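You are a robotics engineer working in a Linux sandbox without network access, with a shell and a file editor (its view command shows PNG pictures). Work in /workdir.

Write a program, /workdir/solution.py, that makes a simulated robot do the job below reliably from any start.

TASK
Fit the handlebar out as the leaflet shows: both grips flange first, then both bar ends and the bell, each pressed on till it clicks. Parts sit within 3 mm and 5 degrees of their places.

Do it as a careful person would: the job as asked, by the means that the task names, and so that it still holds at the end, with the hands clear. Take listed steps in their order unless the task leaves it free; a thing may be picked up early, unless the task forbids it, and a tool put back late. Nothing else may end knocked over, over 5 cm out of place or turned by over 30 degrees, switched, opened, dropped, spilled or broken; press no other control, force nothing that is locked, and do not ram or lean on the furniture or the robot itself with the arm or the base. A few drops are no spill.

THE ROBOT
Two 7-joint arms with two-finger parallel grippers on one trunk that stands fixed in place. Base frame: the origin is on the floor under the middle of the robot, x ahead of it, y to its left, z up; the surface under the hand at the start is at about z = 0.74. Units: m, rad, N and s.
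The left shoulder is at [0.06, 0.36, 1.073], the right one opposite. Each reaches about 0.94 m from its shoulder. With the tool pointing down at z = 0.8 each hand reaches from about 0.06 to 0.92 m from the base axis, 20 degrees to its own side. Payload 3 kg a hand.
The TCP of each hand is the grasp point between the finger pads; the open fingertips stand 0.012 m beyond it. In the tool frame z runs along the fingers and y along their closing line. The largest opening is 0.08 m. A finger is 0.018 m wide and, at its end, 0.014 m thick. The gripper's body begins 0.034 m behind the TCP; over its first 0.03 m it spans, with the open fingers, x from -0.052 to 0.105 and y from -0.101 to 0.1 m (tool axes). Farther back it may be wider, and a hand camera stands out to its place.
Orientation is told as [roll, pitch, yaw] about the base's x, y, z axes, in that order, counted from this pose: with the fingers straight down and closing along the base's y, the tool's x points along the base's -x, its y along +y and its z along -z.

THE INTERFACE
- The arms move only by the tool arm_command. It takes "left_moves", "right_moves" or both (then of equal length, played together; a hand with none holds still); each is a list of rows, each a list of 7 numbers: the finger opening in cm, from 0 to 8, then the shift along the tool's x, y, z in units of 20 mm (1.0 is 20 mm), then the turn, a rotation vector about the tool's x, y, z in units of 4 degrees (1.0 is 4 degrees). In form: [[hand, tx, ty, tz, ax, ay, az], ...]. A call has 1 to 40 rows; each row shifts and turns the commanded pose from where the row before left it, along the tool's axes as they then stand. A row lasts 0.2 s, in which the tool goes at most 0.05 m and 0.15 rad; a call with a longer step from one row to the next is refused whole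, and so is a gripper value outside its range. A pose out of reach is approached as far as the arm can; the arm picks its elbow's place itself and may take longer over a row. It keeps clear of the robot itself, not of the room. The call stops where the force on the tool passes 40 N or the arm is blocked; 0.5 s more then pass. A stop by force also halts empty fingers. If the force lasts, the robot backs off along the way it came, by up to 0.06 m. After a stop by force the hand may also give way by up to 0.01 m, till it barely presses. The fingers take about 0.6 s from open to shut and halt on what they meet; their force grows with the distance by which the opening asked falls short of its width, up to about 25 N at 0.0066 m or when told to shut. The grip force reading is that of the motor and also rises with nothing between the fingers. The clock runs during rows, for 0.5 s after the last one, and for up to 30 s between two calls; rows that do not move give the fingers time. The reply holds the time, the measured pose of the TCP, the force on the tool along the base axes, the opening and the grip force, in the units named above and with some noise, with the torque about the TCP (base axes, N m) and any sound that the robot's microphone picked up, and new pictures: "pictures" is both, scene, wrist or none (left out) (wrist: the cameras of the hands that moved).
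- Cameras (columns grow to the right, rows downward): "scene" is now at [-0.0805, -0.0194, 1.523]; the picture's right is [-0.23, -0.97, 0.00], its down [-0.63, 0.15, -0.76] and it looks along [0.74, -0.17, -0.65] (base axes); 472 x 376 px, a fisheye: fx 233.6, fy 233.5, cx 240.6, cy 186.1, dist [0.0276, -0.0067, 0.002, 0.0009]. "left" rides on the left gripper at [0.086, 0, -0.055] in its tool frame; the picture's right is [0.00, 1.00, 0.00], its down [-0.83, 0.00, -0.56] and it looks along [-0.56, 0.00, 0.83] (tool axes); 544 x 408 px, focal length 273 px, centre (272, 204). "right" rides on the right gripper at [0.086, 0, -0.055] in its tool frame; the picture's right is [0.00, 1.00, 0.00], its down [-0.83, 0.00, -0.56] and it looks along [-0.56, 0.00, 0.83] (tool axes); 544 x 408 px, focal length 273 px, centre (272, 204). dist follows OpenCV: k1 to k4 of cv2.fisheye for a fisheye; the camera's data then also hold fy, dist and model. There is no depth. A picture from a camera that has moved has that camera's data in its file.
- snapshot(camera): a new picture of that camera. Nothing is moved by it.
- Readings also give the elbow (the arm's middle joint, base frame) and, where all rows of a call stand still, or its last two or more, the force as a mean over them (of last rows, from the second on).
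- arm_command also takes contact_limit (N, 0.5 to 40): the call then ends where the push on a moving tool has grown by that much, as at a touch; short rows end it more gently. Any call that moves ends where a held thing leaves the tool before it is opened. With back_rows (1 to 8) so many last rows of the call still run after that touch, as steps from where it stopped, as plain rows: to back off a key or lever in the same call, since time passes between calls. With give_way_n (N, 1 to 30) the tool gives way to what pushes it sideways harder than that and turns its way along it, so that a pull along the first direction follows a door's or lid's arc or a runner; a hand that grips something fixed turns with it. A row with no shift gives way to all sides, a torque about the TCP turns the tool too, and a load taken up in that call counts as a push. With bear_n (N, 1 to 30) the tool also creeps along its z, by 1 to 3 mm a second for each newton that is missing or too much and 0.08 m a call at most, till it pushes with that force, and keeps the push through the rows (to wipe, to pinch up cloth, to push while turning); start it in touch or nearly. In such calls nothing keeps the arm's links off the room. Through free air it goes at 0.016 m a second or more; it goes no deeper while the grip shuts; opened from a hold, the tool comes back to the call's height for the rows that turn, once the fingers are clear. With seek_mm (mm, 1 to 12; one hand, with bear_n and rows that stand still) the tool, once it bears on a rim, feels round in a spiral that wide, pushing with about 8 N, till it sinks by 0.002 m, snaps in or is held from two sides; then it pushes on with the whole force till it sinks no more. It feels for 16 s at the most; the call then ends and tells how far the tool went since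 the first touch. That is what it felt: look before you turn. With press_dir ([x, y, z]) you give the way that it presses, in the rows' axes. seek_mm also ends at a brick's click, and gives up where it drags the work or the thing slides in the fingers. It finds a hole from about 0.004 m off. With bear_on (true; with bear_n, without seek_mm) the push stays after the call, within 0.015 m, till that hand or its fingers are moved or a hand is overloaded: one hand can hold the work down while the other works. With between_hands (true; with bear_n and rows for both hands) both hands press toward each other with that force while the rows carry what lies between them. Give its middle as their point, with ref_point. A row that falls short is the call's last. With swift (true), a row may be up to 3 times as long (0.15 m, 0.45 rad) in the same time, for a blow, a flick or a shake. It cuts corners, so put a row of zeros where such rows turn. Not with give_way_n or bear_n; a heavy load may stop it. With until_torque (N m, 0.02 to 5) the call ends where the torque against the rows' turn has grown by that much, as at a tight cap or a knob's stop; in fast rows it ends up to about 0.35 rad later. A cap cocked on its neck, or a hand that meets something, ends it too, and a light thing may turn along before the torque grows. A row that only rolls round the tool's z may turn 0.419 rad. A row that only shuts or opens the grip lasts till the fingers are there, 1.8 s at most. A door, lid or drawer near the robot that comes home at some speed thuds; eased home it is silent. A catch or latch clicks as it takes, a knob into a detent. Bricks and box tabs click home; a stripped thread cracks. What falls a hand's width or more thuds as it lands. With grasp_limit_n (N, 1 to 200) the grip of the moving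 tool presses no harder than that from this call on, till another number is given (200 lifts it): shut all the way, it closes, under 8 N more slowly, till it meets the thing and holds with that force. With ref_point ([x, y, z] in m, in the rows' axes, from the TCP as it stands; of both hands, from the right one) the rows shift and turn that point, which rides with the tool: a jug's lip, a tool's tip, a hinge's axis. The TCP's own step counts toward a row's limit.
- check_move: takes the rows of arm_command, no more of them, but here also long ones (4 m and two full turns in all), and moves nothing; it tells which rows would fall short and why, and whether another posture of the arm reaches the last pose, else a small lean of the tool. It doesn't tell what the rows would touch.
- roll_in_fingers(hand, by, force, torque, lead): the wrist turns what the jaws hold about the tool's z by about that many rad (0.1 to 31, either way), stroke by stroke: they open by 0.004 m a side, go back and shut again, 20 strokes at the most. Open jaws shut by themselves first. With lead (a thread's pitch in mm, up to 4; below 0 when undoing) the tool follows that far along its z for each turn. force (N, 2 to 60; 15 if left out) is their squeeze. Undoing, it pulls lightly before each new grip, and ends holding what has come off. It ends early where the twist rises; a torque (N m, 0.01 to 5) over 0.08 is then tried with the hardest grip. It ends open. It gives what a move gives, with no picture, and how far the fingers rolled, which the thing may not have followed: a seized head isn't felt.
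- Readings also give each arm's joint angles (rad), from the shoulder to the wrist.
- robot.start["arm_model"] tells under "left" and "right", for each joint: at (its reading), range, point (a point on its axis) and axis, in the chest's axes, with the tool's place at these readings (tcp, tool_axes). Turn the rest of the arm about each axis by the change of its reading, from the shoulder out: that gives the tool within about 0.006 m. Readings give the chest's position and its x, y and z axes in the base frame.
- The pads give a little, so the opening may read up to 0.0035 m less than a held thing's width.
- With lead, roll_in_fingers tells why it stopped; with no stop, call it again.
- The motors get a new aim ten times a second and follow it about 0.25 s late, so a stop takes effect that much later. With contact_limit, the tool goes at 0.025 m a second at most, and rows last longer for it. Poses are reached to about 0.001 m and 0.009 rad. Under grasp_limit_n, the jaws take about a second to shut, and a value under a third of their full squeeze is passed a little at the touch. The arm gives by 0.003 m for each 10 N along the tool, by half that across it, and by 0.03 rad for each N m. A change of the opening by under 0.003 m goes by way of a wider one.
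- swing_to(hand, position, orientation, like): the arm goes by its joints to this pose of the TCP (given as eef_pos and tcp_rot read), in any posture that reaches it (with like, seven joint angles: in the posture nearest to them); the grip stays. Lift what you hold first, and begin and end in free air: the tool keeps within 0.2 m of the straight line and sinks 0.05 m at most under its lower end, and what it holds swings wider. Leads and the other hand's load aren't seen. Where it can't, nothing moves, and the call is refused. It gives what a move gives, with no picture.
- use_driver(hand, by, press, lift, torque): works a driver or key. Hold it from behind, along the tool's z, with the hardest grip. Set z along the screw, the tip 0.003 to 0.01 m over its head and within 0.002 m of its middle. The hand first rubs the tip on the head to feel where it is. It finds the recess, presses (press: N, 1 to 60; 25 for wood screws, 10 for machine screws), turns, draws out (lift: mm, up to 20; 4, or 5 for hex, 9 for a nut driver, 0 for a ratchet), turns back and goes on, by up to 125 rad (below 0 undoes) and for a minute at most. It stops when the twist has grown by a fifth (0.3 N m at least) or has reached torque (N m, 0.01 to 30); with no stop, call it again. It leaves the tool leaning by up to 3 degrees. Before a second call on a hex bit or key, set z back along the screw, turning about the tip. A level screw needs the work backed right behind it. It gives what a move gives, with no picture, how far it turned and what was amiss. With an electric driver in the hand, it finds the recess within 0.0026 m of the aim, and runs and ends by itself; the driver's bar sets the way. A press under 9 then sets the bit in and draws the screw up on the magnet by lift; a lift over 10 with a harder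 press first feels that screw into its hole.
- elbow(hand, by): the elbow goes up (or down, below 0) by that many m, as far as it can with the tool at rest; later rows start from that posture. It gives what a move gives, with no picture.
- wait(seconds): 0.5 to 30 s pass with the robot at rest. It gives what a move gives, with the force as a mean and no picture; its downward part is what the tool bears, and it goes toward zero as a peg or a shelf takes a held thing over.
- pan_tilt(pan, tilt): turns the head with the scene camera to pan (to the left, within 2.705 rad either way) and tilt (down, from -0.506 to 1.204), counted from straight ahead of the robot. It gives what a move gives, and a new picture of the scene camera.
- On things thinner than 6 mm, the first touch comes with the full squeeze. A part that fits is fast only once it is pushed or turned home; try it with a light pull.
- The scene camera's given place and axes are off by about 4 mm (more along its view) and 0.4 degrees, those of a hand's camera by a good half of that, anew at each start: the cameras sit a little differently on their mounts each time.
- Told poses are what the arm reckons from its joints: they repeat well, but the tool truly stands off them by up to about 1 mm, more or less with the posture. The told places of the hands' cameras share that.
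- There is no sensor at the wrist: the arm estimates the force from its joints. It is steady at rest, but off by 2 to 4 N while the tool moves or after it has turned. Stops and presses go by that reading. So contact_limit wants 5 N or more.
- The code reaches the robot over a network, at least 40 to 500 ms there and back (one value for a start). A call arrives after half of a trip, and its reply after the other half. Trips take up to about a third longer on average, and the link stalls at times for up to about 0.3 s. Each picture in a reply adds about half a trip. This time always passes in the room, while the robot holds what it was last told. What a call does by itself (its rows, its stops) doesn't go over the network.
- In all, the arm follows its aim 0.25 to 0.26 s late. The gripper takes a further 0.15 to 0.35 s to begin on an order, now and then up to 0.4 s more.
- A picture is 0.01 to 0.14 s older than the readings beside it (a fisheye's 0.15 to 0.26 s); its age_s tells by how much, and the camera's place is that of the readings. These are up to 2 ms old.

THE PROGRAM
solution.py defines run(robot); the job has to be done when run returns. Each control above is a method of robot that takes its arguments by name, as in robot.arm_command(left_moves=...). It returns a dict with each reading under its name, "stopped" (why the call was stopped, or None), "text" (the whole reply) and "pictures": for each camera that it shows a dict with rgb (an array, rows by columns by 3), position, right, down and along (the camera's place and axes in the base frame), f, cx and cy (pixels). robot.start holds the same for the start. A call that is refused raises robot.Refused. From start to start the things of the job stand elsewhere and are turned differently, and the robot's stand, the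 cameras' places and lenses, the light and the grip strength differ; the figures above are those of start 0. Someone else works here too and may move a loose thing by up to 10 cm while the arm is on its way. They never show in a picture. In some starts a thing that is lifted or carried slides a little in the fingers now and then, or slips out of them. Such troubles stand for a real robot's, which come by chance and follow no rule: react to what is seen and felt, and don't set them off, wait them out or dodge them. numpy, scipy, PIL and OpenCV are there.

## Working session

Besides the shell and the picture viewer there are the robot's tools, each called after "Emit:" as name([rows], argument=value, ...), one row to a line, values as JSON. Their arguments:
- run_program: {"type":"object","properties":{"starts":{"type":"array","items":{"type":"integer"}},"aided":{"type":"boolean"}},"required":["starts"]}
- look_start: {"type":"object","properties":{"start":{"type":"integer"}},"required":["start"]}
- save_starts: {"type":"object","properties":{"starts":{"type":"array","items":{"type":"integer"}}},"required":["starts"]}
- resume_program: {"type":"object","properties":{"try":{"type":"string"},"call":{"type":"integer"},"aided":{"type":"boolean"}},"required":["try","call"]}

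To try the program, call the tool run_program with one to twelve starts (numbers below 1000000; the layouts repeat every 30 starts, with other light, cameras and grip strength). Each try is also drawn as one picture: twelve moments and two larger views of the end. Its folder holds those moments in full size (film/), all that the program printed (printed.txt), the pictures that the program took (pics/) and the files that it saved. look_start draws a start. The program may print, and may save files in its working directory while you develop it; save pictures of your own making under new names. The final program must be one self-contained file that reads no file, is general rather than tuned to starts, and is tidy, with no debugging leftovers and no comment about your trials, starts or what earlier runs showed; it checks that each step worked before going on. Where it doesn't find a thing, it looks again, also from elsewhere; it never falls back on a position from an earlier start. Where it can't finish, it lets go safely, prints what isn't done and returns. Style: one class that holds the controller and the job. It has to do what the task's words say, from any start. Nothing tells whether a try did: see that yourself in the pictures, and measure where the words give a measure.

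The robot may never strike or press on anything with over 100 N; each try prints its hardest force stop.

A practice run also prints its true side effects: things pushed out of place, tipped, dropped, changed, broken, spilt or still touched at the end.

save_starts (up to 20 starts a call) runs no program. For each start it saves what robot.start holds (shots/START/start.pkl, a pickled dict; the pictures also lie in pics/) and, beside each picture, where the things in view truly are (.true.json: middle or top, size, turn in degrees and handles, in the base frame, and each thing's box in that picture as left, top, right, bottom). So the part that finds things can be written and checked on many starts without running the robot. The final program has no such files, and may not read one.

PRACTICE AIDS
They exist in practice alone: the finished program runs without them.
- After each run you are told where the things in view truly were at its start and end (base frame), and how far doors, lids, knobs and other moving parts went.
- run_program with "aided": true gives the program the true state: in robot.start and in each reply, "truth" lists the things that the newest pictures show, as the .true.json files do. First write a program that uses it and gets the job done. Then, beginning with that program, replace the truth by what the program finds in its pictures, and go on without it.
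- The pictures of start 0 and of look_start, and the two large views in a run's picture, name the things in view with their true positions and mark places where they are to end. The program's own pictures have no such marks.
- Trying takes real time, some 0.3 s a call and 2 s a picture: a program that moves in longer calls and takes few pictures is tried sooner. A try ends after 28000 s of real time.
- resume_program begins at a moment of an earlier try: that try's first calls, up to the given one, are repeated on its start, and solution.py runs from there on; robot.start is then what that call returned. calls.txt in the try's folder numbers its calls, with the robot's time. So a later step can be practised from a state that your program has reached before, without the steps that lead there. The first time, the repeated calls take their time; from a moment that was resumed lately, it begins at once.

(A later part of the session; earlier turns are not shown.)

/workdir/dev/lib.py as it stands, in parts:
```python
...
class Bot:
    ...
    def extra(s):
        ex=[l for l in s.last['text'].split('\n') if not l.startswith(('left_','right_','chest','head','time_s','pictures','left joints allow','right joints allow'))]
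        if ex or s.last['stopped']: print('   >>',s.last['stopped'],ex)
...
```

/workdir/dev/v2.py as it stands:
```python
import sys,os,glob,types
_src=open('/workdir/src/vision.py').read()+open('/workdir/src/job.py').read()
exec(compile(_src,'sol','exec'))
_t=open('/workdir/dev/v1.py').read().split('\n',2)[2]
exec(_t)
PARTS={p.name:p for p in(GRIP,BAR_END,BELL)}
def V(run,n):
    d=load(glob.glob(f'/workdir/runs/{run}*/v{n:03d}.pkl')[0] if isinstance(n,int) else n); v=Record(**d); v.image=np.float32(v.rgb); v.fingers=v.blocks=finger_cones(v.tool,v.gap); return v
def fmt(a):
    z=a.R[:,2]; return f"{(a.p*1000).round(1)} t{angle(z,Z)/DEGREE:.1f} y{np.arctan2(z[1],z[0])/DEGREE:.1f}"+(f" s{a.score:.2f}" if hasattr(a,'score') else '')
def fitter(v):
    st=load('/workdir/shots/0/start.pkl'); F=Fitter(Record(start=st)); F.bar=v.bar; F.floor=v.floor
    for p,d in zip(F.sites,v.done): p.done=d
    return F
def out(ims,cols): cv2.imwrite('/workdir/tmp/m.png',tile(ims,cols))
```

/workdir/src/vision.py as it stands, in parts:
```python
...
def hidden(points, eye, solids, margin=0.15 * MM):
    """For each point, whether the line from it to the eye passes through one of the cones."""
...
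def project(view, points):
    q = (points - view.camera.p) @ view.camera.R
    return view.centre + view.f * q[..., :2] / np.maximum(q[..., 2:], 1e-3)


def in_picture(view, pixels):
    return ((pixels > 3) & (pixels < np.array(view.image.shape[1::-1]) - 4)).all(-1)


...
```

Emit:
run_program(starts=[0,1], aided=true)

```text
start 0: the program ran to its end; ended at 335 s after 174 calls; force stops 1, the hardest at 40 N; side effects: none; picture: runs/010_start0/film.png
truly, at the start (base frame, m): orange handlebar grip middle [0.486, 0.15, 0.775], turned -80.0 degrees; black bar end middle [0.486, 0.298, 0.775], turned -90.0 degrees; orange handlebar grip middle [0.486, -0.19, 0.775], turned -100.0 degrees; black bar end middle [0.486, -0.337, 0.775], turned -90.0 degrees; brass bell middle [0.417, 0.04, 0.768], turned 69.0 degrees; silver handlebar middle [0.626, -0.02, 0.828], turned -90.0 degrees; handlebar kit board middle [0.566, -0.02, 0.766], turned -90.0 degrees
truly, at the end (base frame, m): orange handlebar grip middle [0.621, 0.133, 0.877], turned 98.0 degrees; orange handlebar grip middle [0.621, -0.171, 0.877], turned 0.0 degrees; black bar end middle [0.621, -0.229, 0.877], turned 173.0 degrees; brass bell middle [0.621, 0.037, 0.911], turned 78.0 degrees; white axle bolt pack middle [0.546, 0.65, 0.751], turned -86.0 degrees; paste pot middle [0.726, 0.515, 0.761], turned -100.0 degrees
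  = see_bar (1.4s) [620.9 -19.3 877.7] [-0.1 -0.1 -0.1] s0.80 T handlebar [621. -19. 828.] t0
#159 t312 l n4 [620.9  35.5 958.2] [  0.4  -0.3 -70.3] F [-1.1, 2.8, 0.3] g38.9  ['stops so far: 1, the hardest at 40 N']
#160 t313 l n2 [621.   35.5 929.5] [  0.5  -0.1 -70.3] F [-0.8, 2.1, 0.6] g38.9  ['stops so far: 1, the hardest at 40 N']
#161 t314 l n1 [621.   35.6 927.8] [  0.4   0.  -70.3] F [0.3, 1.5, 1.8] g38.9  ['stops so far: 1, the hardest at 40 N']
#162 t314 l n1 [621.1  36.6 928.8] [  0.5  -0.1 -70.3] F [-1.0, 1.5, 0.4] g38.9  ['stops so far: 1, the hardest at 40 N']
#163 t315 l n1 pic [621.1  36.6 928.7] [  0.4   0.  -70.3] F [-0.6, 1.9, -0.1] g38.9  ['stops so far: 1, the hardest at 40 N']
  = see_held (0.0s) 0.2 [ 0.6 -0.2 17.6] t0.8 y-61.9 s0.81 world [620.8  37.1 911.1] t179.6 y146.3 T bell [621.  38. 927.] t0
#164 t317 l n8 L9 [621.4  36.3 917. ] [  0.4   0.  -70.3] F [-0.3, -0.3, 0.3] g38.9  ['stops so far: 1, the hardest at 40 N']
#165 t318 l n1 L10 [621.6  36.3 915.9] [  0.4   0.  -70.3] F [-0.7, -1.0, -0.2] g38.9  ['stops so far: 1, the hardest at 40 N']
#166 t319 l n3 [621.3  36.1 914.7] [  0.4   0.  -70.3] F [0.5, 0.7, -0.4] g38.9  ['stops so far: 1, the hardest at 40 N']
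#167 t320 l n3 [621.5  36.2 913.7] [  0.5   0.  -70.3] F [-0.6, 1.6, 2.3] g38.9  ['stops so far: 1, the hardest at 40 N']
#168 t322 l n3 [621.6  36.3 912.5] [  0.4   0.  -70.3] F [-0.3, -0.1, 2.4] g38.9  ['heard: snap', 'stops so far: 1, the hardest at 40 N']
  = press (0.0s) bell fast=True clicked=True
#169 t323 l n1 [621.6  35.9 912.6] [  0.5   0.  -70.3] F [-0.4, 1.0, 3.7] g38.9  ['stops so far: 1, the hardest at 40 N']
#170 t324 l n4 [621.4  35.9 911.7] [  0.5   0.  -70.3] F [0.1, -0.2, 0.2] g58.8  ['stops so far: 1, the hardest at 40 N']
#171 t326 l n4 [621.1  35.5 951.5] [  0.5   0.  -70.3] F [0.6, -0.9, -1.0] g58.8  ['stops so far: 1, the hardest at 40 N']
#172 t327 l n6 pic [681.6  31.1 960.4] [  0.4   0.1 -70.3] F [0.9, -0.1, 0.1] g58.8  ['stops so far: 1, the hardest at 40 N']
#173 t329 l n5 pic [577.7  -6.5 960.8] [  0.5   0.  -70.3] F [-0.5, 0.6, -0.6] g58.8  ['stops so far: 1, the hardest at 40 N']
  = see_bar (1.3s) [621.  -19.1 877.7] [-0.1 -0.  -0.3] s0.79 T handlebar [621. -19. 828.] t0
  = inspect (1.5s) bell done=True [621.1  36.7 895.6] t179.6 y-129.2 s0.78 off [-0.1  0.3 -0.6] t0.4 y139.2 T bell [621.  37. 911.] t0
#174 t335 l n17 [ 401.3  400.7 1051.2] [-0.3  0.1 -0.4] F [-4.0, 0.1, 6.3] g58.8  ['stops so far: 1, the hardest at 40 N']
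not done: []

start 1: the program ran to its end; ended at 267 s after 144 calls; force stops 0; side effects: none; picture: runs/010_start1/film.png
truly, at the start (base frame, m): orange handlebar grip middle [0.486, 0.2, 0.775], turned -73.0 degrees; black bar end middle [0.486, 0.348, 0.775], turned -90.0 degrees; orange handlebar grip middle [0.486, -0.14, 0.775], turned -106.0 degrees; black bar end middle [0.486, -0.287, 0.775], turned -90.0 degrees; brass bell middle [0.566, 0.339, 0.768], turned 174.0 degrees; silver handlebar middle [0.626, 0.03, 0.828], turned -90.0 degrees
truly, at the end (base frame, m): orange handlebar grip middle [0.617, 0.182, 0.877], turned 15.0 degrees; orange handlebar grip middle [0.619, -0.122, 0.877], turned -180.0 degrees; black bar end middle [0.62, -0.181, 0.877], turned 57.0 degrees; brass bell middle [0.618, 0.086, 0.911], turned 144.0 degrees; grease pot middle [0.726, -0.505, 0.762], turned -100.0 degrees; white axle bolt pack middle [0.546, 0.7, 0.751], turned -86.0 degrees
0.3] g51.9  
#125 t234 l n1 pic [562.  338.7 768.5] [  0.5  -0.3 -40.3] F [0.3, -0.9, -0.6] g51.9  
#126 t235 l n1 [562.  338.7 768.5] [ -0.2  -0.3 -40.3] F [0.5, -0.2, -0.8] g51.9  
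#127 t236 l n4 [562.1 338.7 768.4] [ -0.2  -0.3 -40.3] F [0.7, -0.6, -0.6] g38.7  
  = take (2.7s) [-0.3 -0.6 16.9] t0.3 y-114.5
#128 t238 l n3 [562.3 339.4 798.7] [ -0.2  -0.3 -40.3] F [0.6, 0.5, -1.5] g38.7  
#129 t242 l n18 pic [677.6  80.5 959.4] [  0.2   0.5 -70. ] F [-0.2, 0.0, -0.4] g38.7  
  = see_held (0.0s) 0.9 [ 0.2  0.1 16.8] t0.6 y25.8 s0.84 world [677.6  80.9 942.6] t178.8 y87.6 T bell [677.  81. 959.] t1
#130 t243 l n5 pic [573.8  43.3 959.8] [  0.2   0.5 -70. ] F [0.9, -0.1, 0.3] g38.7  
  = see_held (0.0s) 0.1 [ 0.3  0.2 16.8] t0.9 y30.3 s0.78 world [573.9  43.8 943. ] t178.6 y84.3 T bell [573.  44. 959.] t1
  = see_bar (1.5s) [618.4  29.5 877.8] [-0.1 -0.2  0.1] s0.78 T handlebar [618.  30. 828.] t0
#131 t246 l n4 [617.3  85.7 959.6] [ -0.2  -0.5 -70.2] F [0.1, 0.0, 0.6] g38.7  
#132 t248 l n3 [618.   85.7 927.6] [ -0.2  -0.5 -70.2] F [1.5, 0.2, 0.4] g38.7  
#133 t248 l n1 pic [617.8  85.7 927.4] [ -0.2  -0.5 -70.2] F [1.1, 0.3, 0.4] g38.7  
  = see_held (0.0s) 0.3 [ 0.4 -0.  16.7] t0.8 y6.9 s0.83 world [617.6  85.9 910.7] t179.6 y130.6 T bell [617.  86. 927.] t0
#134 t250 l n8 L9 [617.8  85.8 915.8] [ -0.2  -0.5 -70.2] F [-1.0, -1.3, -1.6] g38.7  
#135 t251 l n1 L10 [617.9  85.5 914.5] [ -0.2  -0.5 -70.2] F [1.2, -0.8, -0.1] g38.7  
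#136 t252 l n3 [617.9  85.3 913.6] [ -0.2  -0.5 -70.2] F [0.6, 0.2, -0.5] g38.7  
#137 t254 l n3 [618.   85.4 912.9] [ -0.2  -0.5 -70.2] F [1.1, 0.7, 3.0] g38.7  
#138 t255 l n3 [618.1  85.6 912. ] [ -0.2  -0.5 -70.1] F [1.2, 0.3, 3.5] g38.7  ['heard: snap']
  = press (0.0s) bell fast=True clicked=True
#139 t256 l n1 [618.1  85.6 912. ] [ -0.2  -0.5 -70.2] F [1.2, 0.7, 3.5] g38.7  
#140 t257 l n4 [618.   85.7 910.9] [ -0.2  -0.5 -70.2] F [1.5, 0.4, 1.1] g58.5  
#141 t259 l n4 [617.9  85.8 951.2] [ -0.2  -0.5 -70.1] F [0.7, -1.0, 1.1] g58.5  
#142 t260 l n6 pic [677.3  80.7 959.5] [ -0.2  -0.5 -70.2] F [-0.2, 0.2, 0.6] g58.5  
#143 t262 l n5 pic [574.2  42.9 959.4] [ -0.1  -0.5 -70.2] F [-0.1, 2.3, 0.3] g58.5  
  = see_bar (1.4s) [618.4  30.2 877.8] [-0.1 -0.1  0.5] s0.81 T handlebar [618.  30. 828.] t0
  = inspect (1.6s) bell done=True [617.8  85.9 895.8] t179.5 y-113.9 s0.87 off [-0.1  0.5 -0.7] t0.5 y132.5 T bell [618.  86. 911.] t0
#144 t267 l n15 [ 400.2  400.1 1052.3] [ 0.2  0.  -0.1] F [0.3, -0.2, 0.0] g58.5  
not done: []
```

```bash
cd /workdir; sed -i "s/'right joints allow'))\]/'right joints allow', 'stops so far'))]/" src/shim.py; for r in runs/010_*; do echo $r; grep -n -E "!!|^(left|right|bell)|stopped|TOUCH|thud|inspect|press" $r/printed.txt | sed "s/'stops so far[^']*'//" | cut -c1-250; done
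```

```text
runs/010_start0
35:#19 t42 l n28 L10 [623.7 220.  876.9] [ -0.1   0.4 -89.8] F [-0.9, -0.1, 0.6] g30.2 stopped in row 10 (left hand): TOUCH 
42:  = press (0.0s) left grip fast=True clicked=True
49:  = inspect (0.9s) left grip done=True [624.3 133.3 875.9] t89.5 y-90.4 s0.78 off [ 0.5 -0.2  0.3] t0.3 y161.6 T grip [624. 134. 876.] t91 | grip [ 485. -189.  775.] t90
63:#40 t83 r n3 [ 482.  -188.2  775.9] [ 0.3  0.3 90.2] F [2.7, 1.6, -8.4] g30.5 stopped in row 3 (right hand): the force on the tool passed its limit at 40 N (the readings are from after the stop); the commanded pose is now the measured one []
64:right grip: the right arm stopped in row 3 (right hand): the force on the tool passed its limit at 40 N (the readings are from after the stop); the commanded pose is now the measured one
66:#42 t91 r n20 L6 [473.6 -58.7 772.3] [ 0.5 -0.1 90.1] F [-1.0, -1.4, -0.4] g30.2 stopped in row 18 (right hand): TOUCH []
68:#44 t93 r n5 L6 [473.9 -58.  771.4] [ 0.5  0.  90.1] F [1.3, -2.2, -0.8] g30.2 stopped in row 3 (right hand): TOUCH []
70:#46 t96 r n5 L6 [473.2 -57.9 771.2] [ 0.4 -0.1 90.1] F [0.0, 0.4, -0.6] g30.2 stopped in row 2 (right hand): TOUCH []
72:#48 t98 r n5 L6 [473.5 -57.7 770.8] [ 0.4 -0.1 90.1] F [0.5, 0.3, 2.2] g30.2 stopped in row 3 (right hand): TOUCH []
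74:#50 t100 r n5 L6 [473.6 -57.8 770.5] [ 0.4 -0.5 90.3] F [-0.2, 0.4, -0.4] g30.2 stopped in row 3 (right hand): TOUCH []
116:#76 t155 r n28 L10 [ 620.5 -257.2  880. ] [ 0.1  1.1 90. ] F [-0.7, 0.6, 0.7] g30.2 stopped in row 10 (right hand): TOUCH []
121:  = press (0.0s) right grip fast=True clicked=True
128:  = inspect (0.9s) right grip done=True [ 620.2 -171.4  877. ] t90.5 y90.2 s0.81 off [-1.3  0.6  0.8] t0.3 y-41.3 T grip [621. 132. 877.] t90 | grip [ 621. -172.  877.] t90
160:  = press (0.0s) left bar end fast=True clicked=True
167:  = inspect (1.1s) left bar end done=True [621.7 193.1 877.3] t88.7 y-89.7 s0.64 off [-0.1 -0.1 -1.6] t1.4 y-20.8 T end [621. 191. 877.] t91 | end [ 480. -336.  776.] t89
201:  = press (0.0s) right bar end fast=True clicked=True
208:  = inspect (0.9s) right bar end done=True [ 620.9 -231.6  876.8] t89.4 y89.6 s0.86 off [-0.2 -0.1 -1.1] t1.1 y30.8 T end [621. 191. 877.] t91 | end [ 621. -229.  877.] t91
242:  = press (0.0s) bell fast=True clicked=True
249:  = inspect (1.5s) bell done=True [621.1  36.7 895.6] t179.6 y-129.2 s0.78 off [-0.1  0.3 -0.6] t0.4 y139.2 T bell [621.  37. 911.] t0
runs/010_start1
39:  = press (0.0s) left grip fast=True clicked=True
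46:  = inspect (0.8s) left grip done=True [621.6 184.5 875.4] t89.1 y-89.5 s0.75 off [-0.5  0.3  0.4] t0.1 y-41.9 T grip [621. 185. 875.] t91 | grip [ 484. -140.  775.] t90
71:#44 t90 r n28 L10 [ 618.4 -237.9  880.9] [ 0.1  1.6 90. ] F [1.4, 1.8, -1.1] g30.0 stopped in row 3 (right hand): TOUCH 
79:  = press (0.0s) right grip fast=True clicked=True
86:  = inspect (0.8s) right grip done=True [ 617.7 -122.4  877.5] t90.1 y90.3 s0.74 off [-0.2 -0.3  0.3] t0.1 y175.0 T grip [617. 182. 877.] t90 | grip [ 618. -122.  877.] t90
117:  = press (0.0s) left bar end fast=True clicked=True
124:  = inspect (0.8s) left bar end done=True [618.1 243.1 877.1] t88.7 y-89.9 s0.82 off [-0.3 -0.1 -1.8] t1.2 y-4.6 T end [618. 241. 877.] t91 | end [ 477. -280.  776.] t89
162:  = press (0.0s) right bar end fast=True clicked=True
169:  = inspect (1.2s) right bar end done=True [ 618.8 -184.   877.3] t88.7 y89.1 s0.58 off [-0.1  0.1 -1.8] t1.6 y45.2 T end [618. 240. 877.] t91 | end [ 619. -181.  877.] t91
200:  = press (0.0s) bell fast=True clicked=True
207:  = inspect (1.6s) bell done=True [617.8  85.9 895.8] t179.5 y-113.9 s0.87 off [-0.1  0.5 -0.7] t0.5 y132.5 T bell [618.  86. 911.] t0
```

View /workdir/runs/010_start0/film.png

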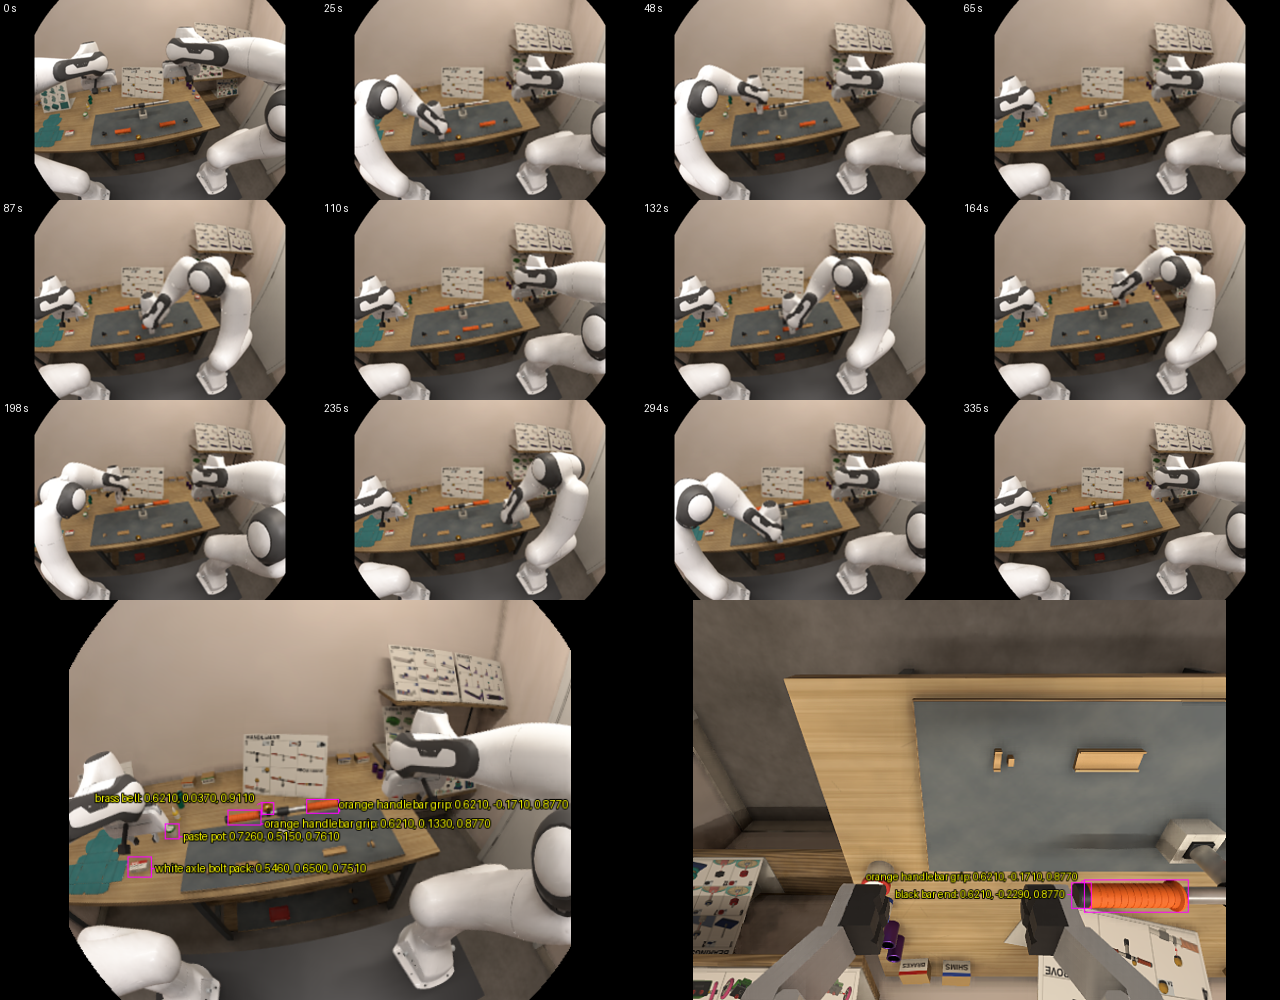

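```bash
cd /workdir; sed -n '10,24p;50,66p' runs/010_start0/printed.txt | sed "s/\['stops so far[^']*'\]//" | cut -c1-210; echo; sed -n '10,27p;47,64p' runs/010_start1/printed.txt | cut -c1-210; grep -h see_bar runs/010_*/printed.txt | cut -c1-120
```

```text
  = survey (2.6s) grip [ 484.4 -189.2  773.5] t89.9 y90.0 s0.76; grip [484.6 150.7 777.3] t91.7 y-90.7 s0.89; bell [413.7  41.9 749.3] t178.9 y-114.5 s0.94; bar end [485.8 301.8 767.2] t89.2 y-90.2 s0.70; bar e
#3 t10 r n11 [ 399.2 -399.8 1051.7] [ 0.2 -0.1 -0.2] F [2.9, 0.9, -1.2] g80.1  
#4 t13 l n10 pic [484.4 151.3 957.2] [0.  0.2 0.1] F [1.1, 0.3, 0.1] g80.1  
  = sightings (0.2s) grip: [486.7 149.4 774.2] t90.0 y-90.1 s0.88 T grip [486. 150. 775.] t90 | grip [ 486. -190.  775.] t90
  = find (0.3s) [486.7 149.4 774.2] t90.0 y-90.1 s0.88
  = plan (1.3s) left  held [-0.  0.  0.] t90.0 y180.0 cost 1.81 grasp [486.7 149.4 774.2] t180.0 y89.9 yaw -90 tool [625.7 131.4 877.7] t179.8 y90.0 yaw -90
#6 t19 l n20 pic [486.3 149.7 819.5] [ -0.2   0.3 -90. ] F [4.4, -0.6, -8.2] g80.1  
  = approach (1.7s) [485.9 149.4 775.7] t90.2 y-90.2 s0.88
#7 t21 l n3 [485.6 150.1 807.2] [ -0.2   0.2 -90. ] F [5.3, 0.1, -8.4] g44.0  
#8 t23 l n8 L8 [485.7 149.1 775.5] [ -0.2   0.2 -90. ] F [-0.2, -0.7, 1.0] g44.0  
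#9 t24 l n1 pic [485.8 149.8 775.7] [ -0.2   0.2 -90. ] F [-0.8, -0.1, 0.2] g44.0  
#10 t25 l n1 [485.8 149.8 775.7] [ -0.2   0.2 -90. ] F [-0.4, 0.1, 0.4] g44.0  
#11 t26 l n4 [485.9 149.7 775.3] [ -0.2   0.2 -90.1] F [-1.0, 1.1, 0.5] g30.5  
  = take (1.7s) [-0.3  0.1 -0.1] t90.2 y-179.8
#12 t28 l n3 [485.6 149.8 805.4] [  0.    0.1 -90.5] F [-1.7, 0.8, -0.7] g30.2  
#31 t65 l n14 [ 401.1  399.7 1050.3] [-0.2  0.   0. ] F [-4.7, 1.1, 6.5] g50.1  
#32 t68 r n12 pic [ 484.5 -188.9  956.9] [ 0.1  0.  -0.2] F [1.6, 1.9, 0.5] g80.1  
  = sightings (0.3s) grip: [ 484.4 -189.1  773.5] t90.2 y90.2 s0.86 T grip [624. 134. 876.] t91 | grip [ 485. -189.  775.] t90
  = find (0.3s) [ 484.4 -189.1  773.5] t90.2 y90.2 s0.86
  = plan (1.3s) right  held [-0.  0.  0.] t90.0 y180.0 cost 0.67 grasp [ 484.4 -189.1  773.5] t179.8 y-89.8 yaw 90 tool [ 622.4 -170.2  879.8] t179.2 y-90.3 yaw 90
#34 t74 r n20 pic [ 484.9 -188.8  818.5] [ 0.   0.3 90.1] F [2.6, -1.3, 4.2] g80.1  
  = approach (1.6s) [ 484.2 -189.3  775.3] t90.5 y90.4 s0.86
#35 t76 r n3 [ 484.4 -188.5  807.1] [ 0.   0.3 90.1] F [0.1, 1.0, 4.6] g44.0  
#36 t78 r n8 L8 [ 484.4 -188.7  775.2] [ 0.   0.2 90.1] F [1.8, -2.1, -1.3] g44.0  
#37 t79 r n1 pic [ 484.3 -188.7  775.2] [ 0.   0.2 90.1] F [1.3, -1.9, -1.2] g44.0  
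#38 t80 r n1 [ 484.4 -188.7  775.2] [ 0.   0.2 90.1] F [1.5, -2.1, -1.3] g44.0  
#39 t82 r n4 [ 484.  -188.7  775.2] [ 0.1  0.2 90.3] F [-2.0, -1.2, -0.5] g30.5  
  = take (1.7s) [ 0.4 -0.3  0.1] t89.8 y179.8
#40 t83 r n3 [ 482.  -188.2  775.9] [ 0.3  0.3 90.2] F [2.7, 1.6, -8.4] g30.5 stopped in row 3 (right hand): the force on the tool passed its limit at 40 N (the readings are from after the stop); the commanded 
right grip: the right arm stopped in row 3 (right hand): the force on the tool passed its limit at 40 N (the readings are from after the stop); the commanded pose is now the measured one
#41 t87 r n16 [472.8 -58.3 804.9] [ 0.4  0.  90.1] F [1.9, 0.6, -0.6] g30.2  
#42 t91 r n20 L6 [473.6 -58.7 772.3] [ 0.5 -0.1 90.1] F [-1.0, -1.4, -0.4] g30.2 stopped in row 18 (right hand): TOUCH 

  = survey (2.2s) grip [486.7 199.1 774.6] t89.7 y-89.8 s0.69; grip [ 485.7 -138.9  775.8] t89.7 y90.2 s0.82; bell [567.2 340.9 748.8] t177.7 y84.0 s0.67; bar end [485.8 352.  768.9] t90.5 y-89.6 s0.78; bar end
#3 t9 r n11 [ 399.6 -400.3 1051.5] [-0.1 -0.2  0. ] F [0.6, 1.3, -0.7] g80.1  
#4 t12 l n10 pic [486.5 199.2 957.3] [ 0.1 -0.1  0.2] F [0.6, 0.5, -1.5] g80.1  
  = sightings (0.2s) grip: [486.9 199.6 774.4] t90.2 y-89.8 s0.89 T grip [486. 200. 775.] t90 | grip [ 486. -140.  775.] t90
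  = find (0.3s) [486.9 199.6 774.4] t90.2 y-89.8 s0.89
  = plan (1.3s) left  held [-0.  0.  0.] t90.0 y180.0 cost 0.71 grasp [486.9 199.6 774.4] t179.8 y90.2 yaw -90 tool [626.6 181.5 876.9] t179.9 y-89.9 yaw -90
#6 t18 l n20 pic [486.5 199.7 819. ] [ -0.1   0.3 -89.9] F [0.0, 0.1, 0.1] g80.1  
  = approach (1.7s) [486.2 199.5 775.5] t90.2 y-89.9 s0.89
#7 t20 l n3 [485.6 199.8 807.6] [ -0.1   0.2 -89.9] F [-0.6, -0.4, 0.7] g44.1  
#8 t22 l n8 L8 [485.6 199.8 775.3] [ -0.1   0.3 -89.9] F [0.3, 1.5, 1.6] g44.1  
#9 t22 l n1 pic [485.6 199.9 775.4] [ -0.1   0.2 -89.8] F [0.0, 1.6, 2.0] g44.1  
#10 t23 l n1 [485.6 199.9 775.4] [ -0.1   0.2 -89.8] F [-0.1, 1.6, 2.0] g44.1  
#11 t25 l n4 [485.9 199.9 775.5] [  0.    0.2 -89.9] F [1.1, 1.1, 1.5] g30.3  
  = take (1.7s) [-0.2  0.3  0. ] t90.1 y180.0
#12 t26 l n3 [484.9 199.6 805.1] [ -0.1   0.3 -89.9] F [0.1, 0.2, -1.0] g30.0  
#13 t30 l n14 pic [680.9 181.7 924.5] [  0.    0.3 -89.9] F [-0.4, 0.2, 0.6] g30.0  
  = see_held (0.0s) 0.4 [-0.4 -0.   0.2] t90.1 y180.0 s0.79 world [680.9 181.3 924.3] t90.2 y-89.8 T grip [681. 182. 924.] t90 | grip [ 484. -139.  775.] t90
#14 t31 l n5 pic [571.3 181.7 924.9] [ -0.1   0.2 -89.8] F [0.1, 0.8, 0.1] g30.0  
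#28 t60 l n14 [ 399.7  400.5 1051.7] [ 0.1 -0.1  0. ] F [-1.0, -1.2, -2.3] g49.8  
#29 t63 r n13 pic [ 485.7 -139.2  956.7] [-0.2 -0.1  0. ] F [0.8, -0.8, -0.1] g80.1  
  = sightings (0.3s) grip: [ 484.8 -139.3  774.6] t89.9 y90.7 s0.92 T grip [621. 185. 875.] t91 | grip [ 484. -140.  775.] t90
  = find (0.3s) [ 484.8 -139.3  774.6] t89.9 y90.7 s0.92
  = plan (1.4s) right  held [-0.  0.  0.] t90.0 y180.0 cost 1.06 grasp [ 484.8 -139.3  774.6] t179.9 y90.7 yaw 91 tool [ 624.3 -118.9  880.1] t179.2 y-89.6 yaw 90
#31 t69 r n20 pic [ 485.1 -139.7  818.9] [ 0.   0.1 90.8] F [3.4, 2.1, 1.1] g80.1  
  = approach (1.8s) [ 484.2 -139.7  775.6] t90.3 y90.7 s0.92
#32 t71 r n3 [ 483.9 -139.7  807.2] [ 0.   0.1 90.8] F [3.4, 2.0, 1.0] g44.1  
#33 t73 r n8 L8 [ 484.  -139.6  774.9] [ 0.   0.1 90.8] F [-1.2, -1.5, 0.3] g44.1  
#34 t74 r n1 pic [ 483.9 -139.7  774.9] [ 0.   0.1 90.8] F [-0.8, -1.8, 0.0] g44.1  
#35 t74 r n1 [ 483.9 -139.7  774.9] [ 0.   0.1 90.8] F [-0.5, -1.4, 0.0] g44.1  
#36 t76 r n4 [ 483.7 -139.7  774.9] [ 0.   0.1 90.7] F [-2.6, -1.6, 0.0] g30.3  
  = take (1.8s) [-0.1 -0.7 -0.6] t89.8 y180.0
#37 t78 r n3 [ 484.4 -140.1  808.5] [ 0.   0.1 90.8] F [-0.5, 0.7, -2.8] g30.0  
#38 t80 r n10 pic [ 569.  -119.9  926.7] [-0.1  0.7 90.4] F [-1.0, -1.2, -2.3] g30.0  
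  = see_held (0.0s) 0.9 [-0.4 -0.2  0. ] t90.7 y179.7 s0.69 world [ 569.2 -119.5  926.6] t90.0 y90.7 T grip [617. 183. 875.] t91 | grip [ 569. -119.  926.] t90
#39 t82 r n5 pic [ 678.7 -119.   926.6] [-0.1  0.7 90.4] F [-2.2, -0.4, -1.8] g30.0  
  = see_held (0.0s) 0.2 [-0.4 -0.1  0.1] t90.9 y179.7 s0.72 world [ 678.8 -118.6  926.5] t89.8 y90.7 T grip [617. 183. 875.] t91 | grip [ 679. -119.  926.] t90
  = see_bar (0.4s) [623.1 -19.5 877.5] [-0.   0.3 -0.1] s0.83 T handlebar [624. -19. 828.] t0
  = see_bar (0.5s) [623.3 -18.4 877.6] [-0.8 -0.  -0.3] s0.77 T handlebar [624. -19. 829.] t1
  = see_bar (0.4s) [619.5 -17.9 876.4] [-1.2 -0.   0.1] s0.83 T handlebar [621. -19. 829.] t1
  = see_bar (0.5s) [619.8 -20.3 876.3] [-0.7 -0.  -0.1] s0.77 T handlebar [621. -20. 828.] t0
  = see_bar (0.6s) [620.3 -20.2 877.7] [-0.1 -0.  -0.2] s0.81 T handlebar [621. -20. 828.] t0
  = see_bar (0.8s) [620.7 -20.2 877.4] [ 0.  -0.1 -0.2] s0.84 T handlebar [621. -20. 828.] t0
  = see_bar (0.8s) [620.  -19.4 875.8] [-0.4  0.6  0.1] s0.81 T handlebar [621. -20. 828.] t0
  = see_bar (0.7s) [620.3 -18.8 876. ] [-0.3  0.   0.2] s0.88 T handlebar [621. -19. 828.] t0
  = see_bar (1.4s) [620.9 -19.3 877.7] [-0.1 -0.1 -0.1] s0.80 T handlebar [621. -19. 828.] t0
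  = see_bar (1.3s) [621.  -19.1 877.7] [-0.1 -0.  -0.3] s0.79 T handlebar [621. -19. 828.] t0
  = see_bar (0.4s) [622.9  31.  878.2] [-0.2 -0.   0.5] s0.81 T handlebar [622.  31. 828.] t0
  = see_bar (0.5s) [623.1  33.  878. ] [-0.8 -0.1  0.4] s0.83 T handlebar [622.  32. 829.] t1
  = see_bar (0.5s) [616.9  30.6 878. ] [-0.6 -0.1  0.4] s0.76 T handlebar [618.  31. 829.] t1
  = see_bar (0.4s) [617.   29.2 877.8] [0.  0.  0.4] s0.80 T handlebar [618.  30. 828.] t0
  = see_bar (0.6s) [618.1  29.6 878.3] [-0.2  0.1  0.1] s0.80 T handlebar [618.  30. 828.] t0
  = see_bar (0.6s) [618.2  29.6 877.8] [-0.1 -0.   0. ] s0.83 T handlebar [618.  30. 828.] t0
  = see_bar (0.8s) [617.4  29.7 878.1] [0.2 0.1 0.2] s0.81 T handlebar [618.  30. 828.] t0
  = see_bar (0.9s) [617.8  29.5 877.9] [0.1 0.1 0.2] s0.85 T handlebar [618.  30. 828.] t0
  = see_bar (1.5s) [618.4  29.5 877.8] [-0.1 -0.2  0.1] s0.78 T handlebar [618.  30. 828.] t0
  = see_bar (1.4s) [618.4  30.2 877.8] [-0.1 -0.1  0.5] s0.81 T handlebar [618.  30. 828.] t0
```

```bash
cd /workdir; ls runs/010_start0/*.pkl | tr '\n' ' ' | sed 's/runs.010_start0.//g'; cat > tmp/a.py <<'E'
exec(open('/workdir/dev/v2.py').read())
ims=[]
for n in (6,9,34,37):
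    try: v=V('010_start0',n)
    except Exception as e: print(n,e); continue
    im=(255*(v.image[:,:,::-1]/255)**.7).astype(np.uint8); ims.append(cv2.resize(im[80:408,110:440],None,fx=1.6,fy=1.6,interpolation=cv2.INTER_CUBIC))
out(ims,2)
E
python tmp/a.py
```

```text
v001.pkl v002.pkl v004.pkl v006.pkl v009.pkl v013.pkl v014.pkl v017.pkl v029.pkl v030.pkl v032.pkl v034.pkl v037.pkl v056.pkl v058.pkl v059.pkl v061.pkl v064.pkl v069.pkl v070.pkl v074.pkl v084.pkl v085.pkl v087.pkl v089.pkl v092.pkl v096.pkl v097.pkl v101.pkl v112.pkl v113.pkl v115.pkl v117.pkl v120.pkl v125.pkl v126.pkl v130.pkl v142.pkl v143.pkl v145.pkl v147.pkl v150.pkl v153.pkl v157.pkl v158.pkl v163.pkl v172.pkl v173.pkl 
```

View /workdir/tmp/m.png

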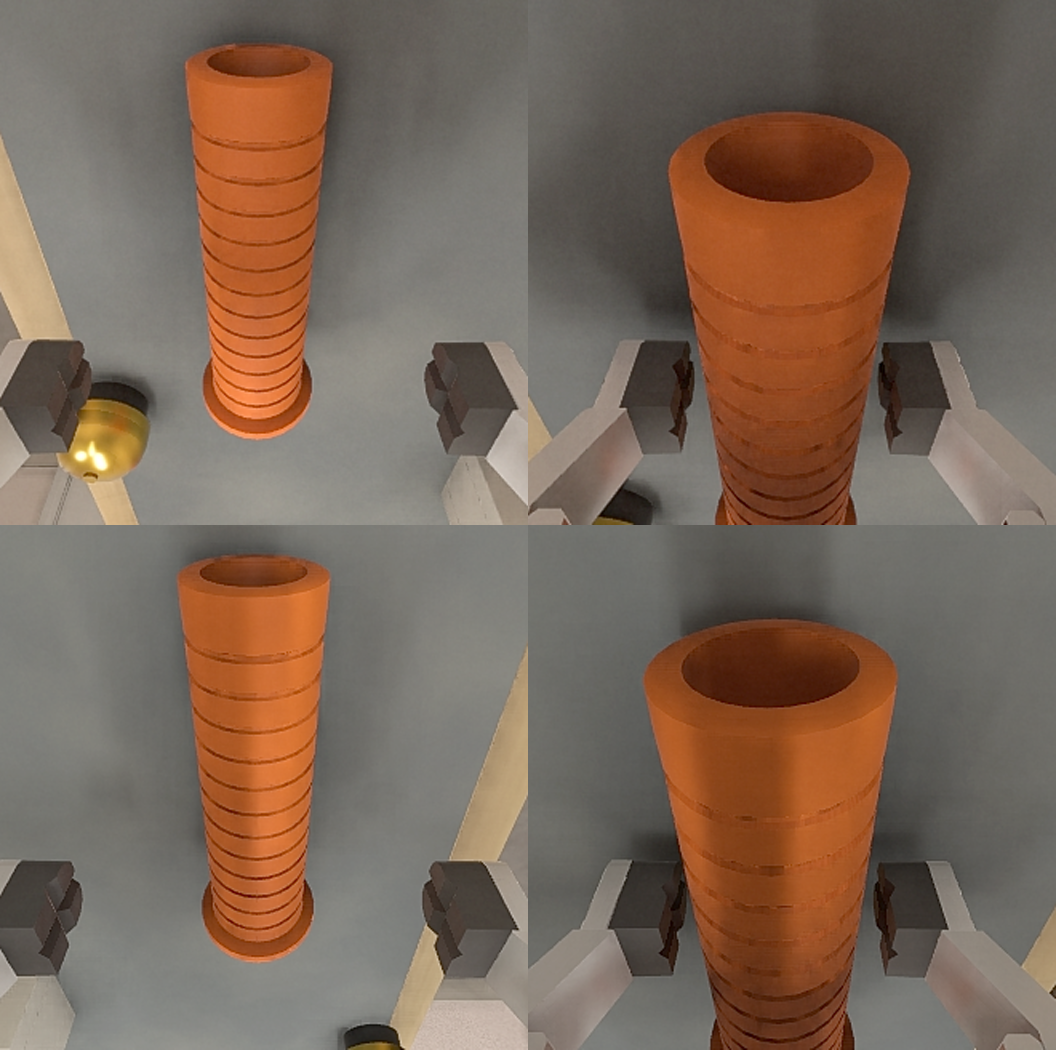

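```bash
cd /workdir; sed -n '76,104p' runs/010_start0/printed.txt | sed "s/\['stops so far[^']*'\]//" | cut -c1-150 | grep -v sightings; sed -n '136,146p' runs/010_start0/printed.txt | sed "s/\['stops so far[^']*'\]//" | cut -c1-150; cat > tmp/a.py <<'E'
exec(open('/workdir/dev/v2.py').read())
ims=[]
for n,c in ((85,(.481,.152)),(87,(.481,.152)),(89,(.481,.152)),(92,(.481,.152)),(59,(.481,-.188)),(120,(.481,-.188))):
    v=V('010_start0',n)
    uv=project(v,np.array([*c,.76])); print(n,uv,v.camera.p)
    u=uv.astype(int); x0,y0=max(u[0]-55,0),max(u[1]-55,0)
    im=(255*(v.image[:,:,::-1]/255)**.7).astype(np.uint8)[y0:y0+110,x0:x0+110]
    if im.size: ims.append(cv2.resize(im,None,fx=3.5,fy=3.5,interpolation=cv2.INTER_CUBIC))
out(ims,3)
E
python tmp/a.py
```

```text
#52 t102 r n1 [473.4 -57.5 770.8] [ 0.  -0.1 89.9] F [0.6, 0.8, -0.1] g30.2  
#53 t104 r n4 [473.4 -57.5 770.8] [ 0.  -0.1 89.9] F [0.5, 0.9, 0.5] g50.1  
#54 t106 r n4 [473.1 -58.1 810.9] [ 0.  -0.1 89.9] F [-1.1, 1.8, -2.5] g50.1  
  = lay_down (0.0s) 
#55 t110 r n18 [ 399.8 -400.1 1051.3] [ 0.3  0.2 -0.2] F [-1.7, 1.8, -4.4] g50.1  
#56 t113 l n11 pic [ 474.   180.5 1080.8] [-0.1  0.  -0.2] F [-5.4, 1.3, 5.8] g50.1  
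#57 t115 l n9 [ 399.8  400.  1050.5] [-0.2  0.  -0.2] F [-4.9, 1.1, 6.9] g50.1  
#58 t118 r n10 pic [ 474.3 -218.9 1081.3] [0.  0.2 0. ] F [-0.4, 1.6, -6.5] g50.1  
  = survey (2.8s) grip [472.4 -56.8 766.4] t87.1 y90.2 s0.83; bell [409.9  42.4 751.1] t179.4 y117.1 s0.84; bar end [484.8 302.6 768.9] t90.1 y-90.1 s
#59 t123 r n10 pic [473.4 -56.9 956. ] [0.  0.2 0. ] F [0.0, 2.5, -5.7] g50.1  
  = find (3.1s) [472.9 -58.2 768. ] t87.7 y90.0 s0.87
  = plan (1.3s) right  held [-0.  0.  0.] t90.0 y180.0 cost 0.02 grasp [472.9 -58.2 768. ] t177.7 y90.0 yaw 90 tool [ 622.4 -170.2  879.8] t179.2 y-90
#61 t130 r n20 pic [473.6 -59.8 811.4] [ 0.2 -2.5 89.9] F [-0.6, 1.4, -0.3] g80.1  
  = approach (1.6s) [472.9 -58.3 769.6] t88.1 y90.0 s0.87
#62 t132 r n3 [473.7 -60.  800.3] [ 0.3 -2.  89.9] F [0.7, -0.9, -1.8] g44.0  
#63 t134 r n8 L8 [473.2 -58.7 767.9] [ 0.3 -2.  89.9] F [-0.1, 1.2, -0.1] g44.0  
#64 t135 r n1 pic [473.2 -58.7 768.1] [ 0.3 -2.  89.9] F [-0.6, 0.9, -0.1] g44.0  
#65 t136 r n1 [473.2 -58.7 768.1] [ 0.3 -2.  89.9] F [-1.1, 1.3, -0.2] g44.0  
#66 t136 r n1 [473.6 -57.6 768.8] [ 0.3 -2.  89.9] F [-0.4, 1.0, -0.1] g44.0  
#67 t138 r n4 [473.4 -57.6 768.8] [ 0.3 -2.  89.9] F [-0.2, 1.6, 0.1] g30.2  
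  = take (1.7s) [ 0.5  0.3 -0.8] t89.9 y179.9
#68 t139 r n3 [473.9 -58.8 799.8] [ 0.3 -2.  89.9] F [-0.8, 2.2, 0.0] g30.2  
#90 t187 l n3 [476.7 310.6 806. ] [ 10.   -0.3 -90.4] F [-0.4, 0.6, -1.4] g43.1  
#91 t189 l n8 L8 [482.3 310.3 774.7] [ 10.   -0.3 -90.4] F [-1.1, 0.1, -0.4] g43.1  
#92 t190 l n1 pic [482.2 310.3 774.8] [ 10.   -0.3 -90.4] F [-1.0, 0.2, -0.3] g43.1  
#93 t190 l n1 [482.2 310.4 774.7] [ 10.   -0.3 -90.4] F [-1.2, -0.1, -0.5] g43.1  
#94 t192 l n4 [480.  310.  775.2] [  9.3  -0.3 -90.5] F [-5.9, 1.0, 3.1] g30.5  
  = take (0.7s) [-9.9  2.   0.1] t89.8 y180.0
#95 t194 l n3 [477.2 310.3 804. ] [  9.7  -0.3 -90.4] F [0.4, -0.2, -0.8] g30.2  
#96 t198 l n18 pic [675.2 129.9 920.4] [ -0.3  -1.1 -90.2] F [-0.6, 0.2, -0.1] g30.2  
  = see_held (0.0s) 2.4 [-9.2  0.  -1.3] t89.6 y-179.9 s0.78 world [675.2 120.7 921.8] t89.3 y-90.3 T end [675. 119. 921.] t91 | end [ 480. -336.  776
#97 t200 l n5 pic [564.6 130.7 920.1] [ -0.3  -1.1 -90.2] F [0.8, 0.3, -1.5] g30.2  
  = see_held (0.0s) 0.0 [-9.3  0.1 -1.3] t89.6 y-179.9 s0.75 world [564.7 121.5 921.5] t89.3 y-90.3 T end [565. 119. 921.] t91 | end [ 480. -336.  776
85 [400.82 352.08] [ 0.67 -0.25  0.98]
87 [110.95 129.25] [0.4  0.3  1.01]
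89 [267.53 373.96] [0.47 0.4  0.87]
92 [266.58 438.38] [0.47 0.4  0.83]
59 [131.12 138.97] [ 0.39 -0.06  1.01]
120 [272.61 444.58] [ 0.47 -0.43  0.83]
```

View /workdir/tmp/m.png

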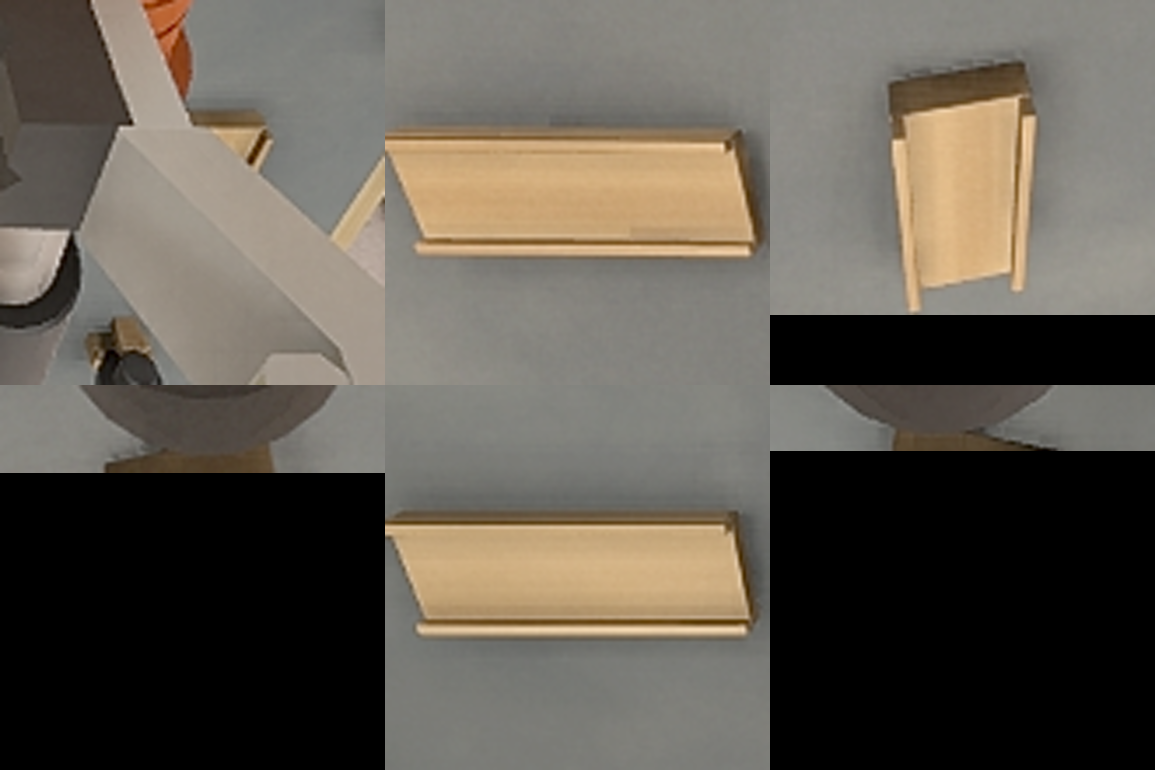

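```bash
cd /workdir; cat > tmp/a.py <<'E'
exec(open('/workdir/dev/v2.py').read())
v=V('010_start0',89)
def ray(v,uv): return v.camera.R@np.array([*((np.array(uv)-v.centre)/v.f),1])
def at(v,uv,k,val): r=ray(v,uv); return v.camera.p+r*(val-v.camera.p[k])/r[k]
P=lambda x,y:(212+x/3.5-.5,318+y/3.5-.5)
for fl in (.752,.7525):
    a,b=at(v,P(119,83),2,fl),at(v,P(255,63),2,fl); print(a*1e3,b*1e3)
    y=(a[1]+b[1])/2
    print('rail tops',at(v,P(122,139),1,y)*1e3,at(v,P(266,114),1,y)*1e3,'block',at(v,P(190,107),1,y)*1e3)
ims=[]
for r,n in (('010_start0',115),('010_start0',117),('010_start1',None)):
    pass
import glob
for f in sorted(glob.glob('/workdir/runs/010_start0/v*.pkl')):
    v=V('',f); 
    if not v.done[2]: continue
    for c in ((.481,.305,.76),(.481,-.343,.76)):
        c=np.array(c); uv=project(v,c); d=np.linalg.norm(c-v.camera.p)
        if in_picture(v,uv) and d<.33 and not hidden(c[None],v.camera.p,v.blocks)[0] and (c[1]>0 or v.done[3]):
            print(f[-8:],uv,d); u=uv.astype(int); x0,y0=max(u[0]-35,0),max(u[1]-35,0)
            im=(255*(v.image[:,:,::-1]/255)**.7).astype(np.uint8)[y0:y0+70,x0:x0+70]; ims.append(cv2.resize(im,None,fx=5,fy=5,interpolation=cv2.INTER_CUBIC))
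for n in (89,92,117,120):
    v=V('010_start0',n); im=(255*(v.image[:,:,::-1]/255)**.6).astype(np.uint8)[200:375,185:360]; ims.append(cv2.resize(im,None,fx=2,fy=2,interpolation=cv2.INTER_CUBIC))
out(ims,3)
E
python tmp/a.py
```

```text
[465.71 193.9  752.  ] [496.14 192.68 752.  ]
rail tops [465.24 193.29 763.65] [496.06 193.29 763.75] block [480.28 193.29 759.5 ]
[465.72 194.82 752.5 ] [496.02 193.6  752.5 ]
rail tops [465.25 194.21 764.1 ] [495.93 194.21 764.2 ] block [480.22 194.21 759.97]
```

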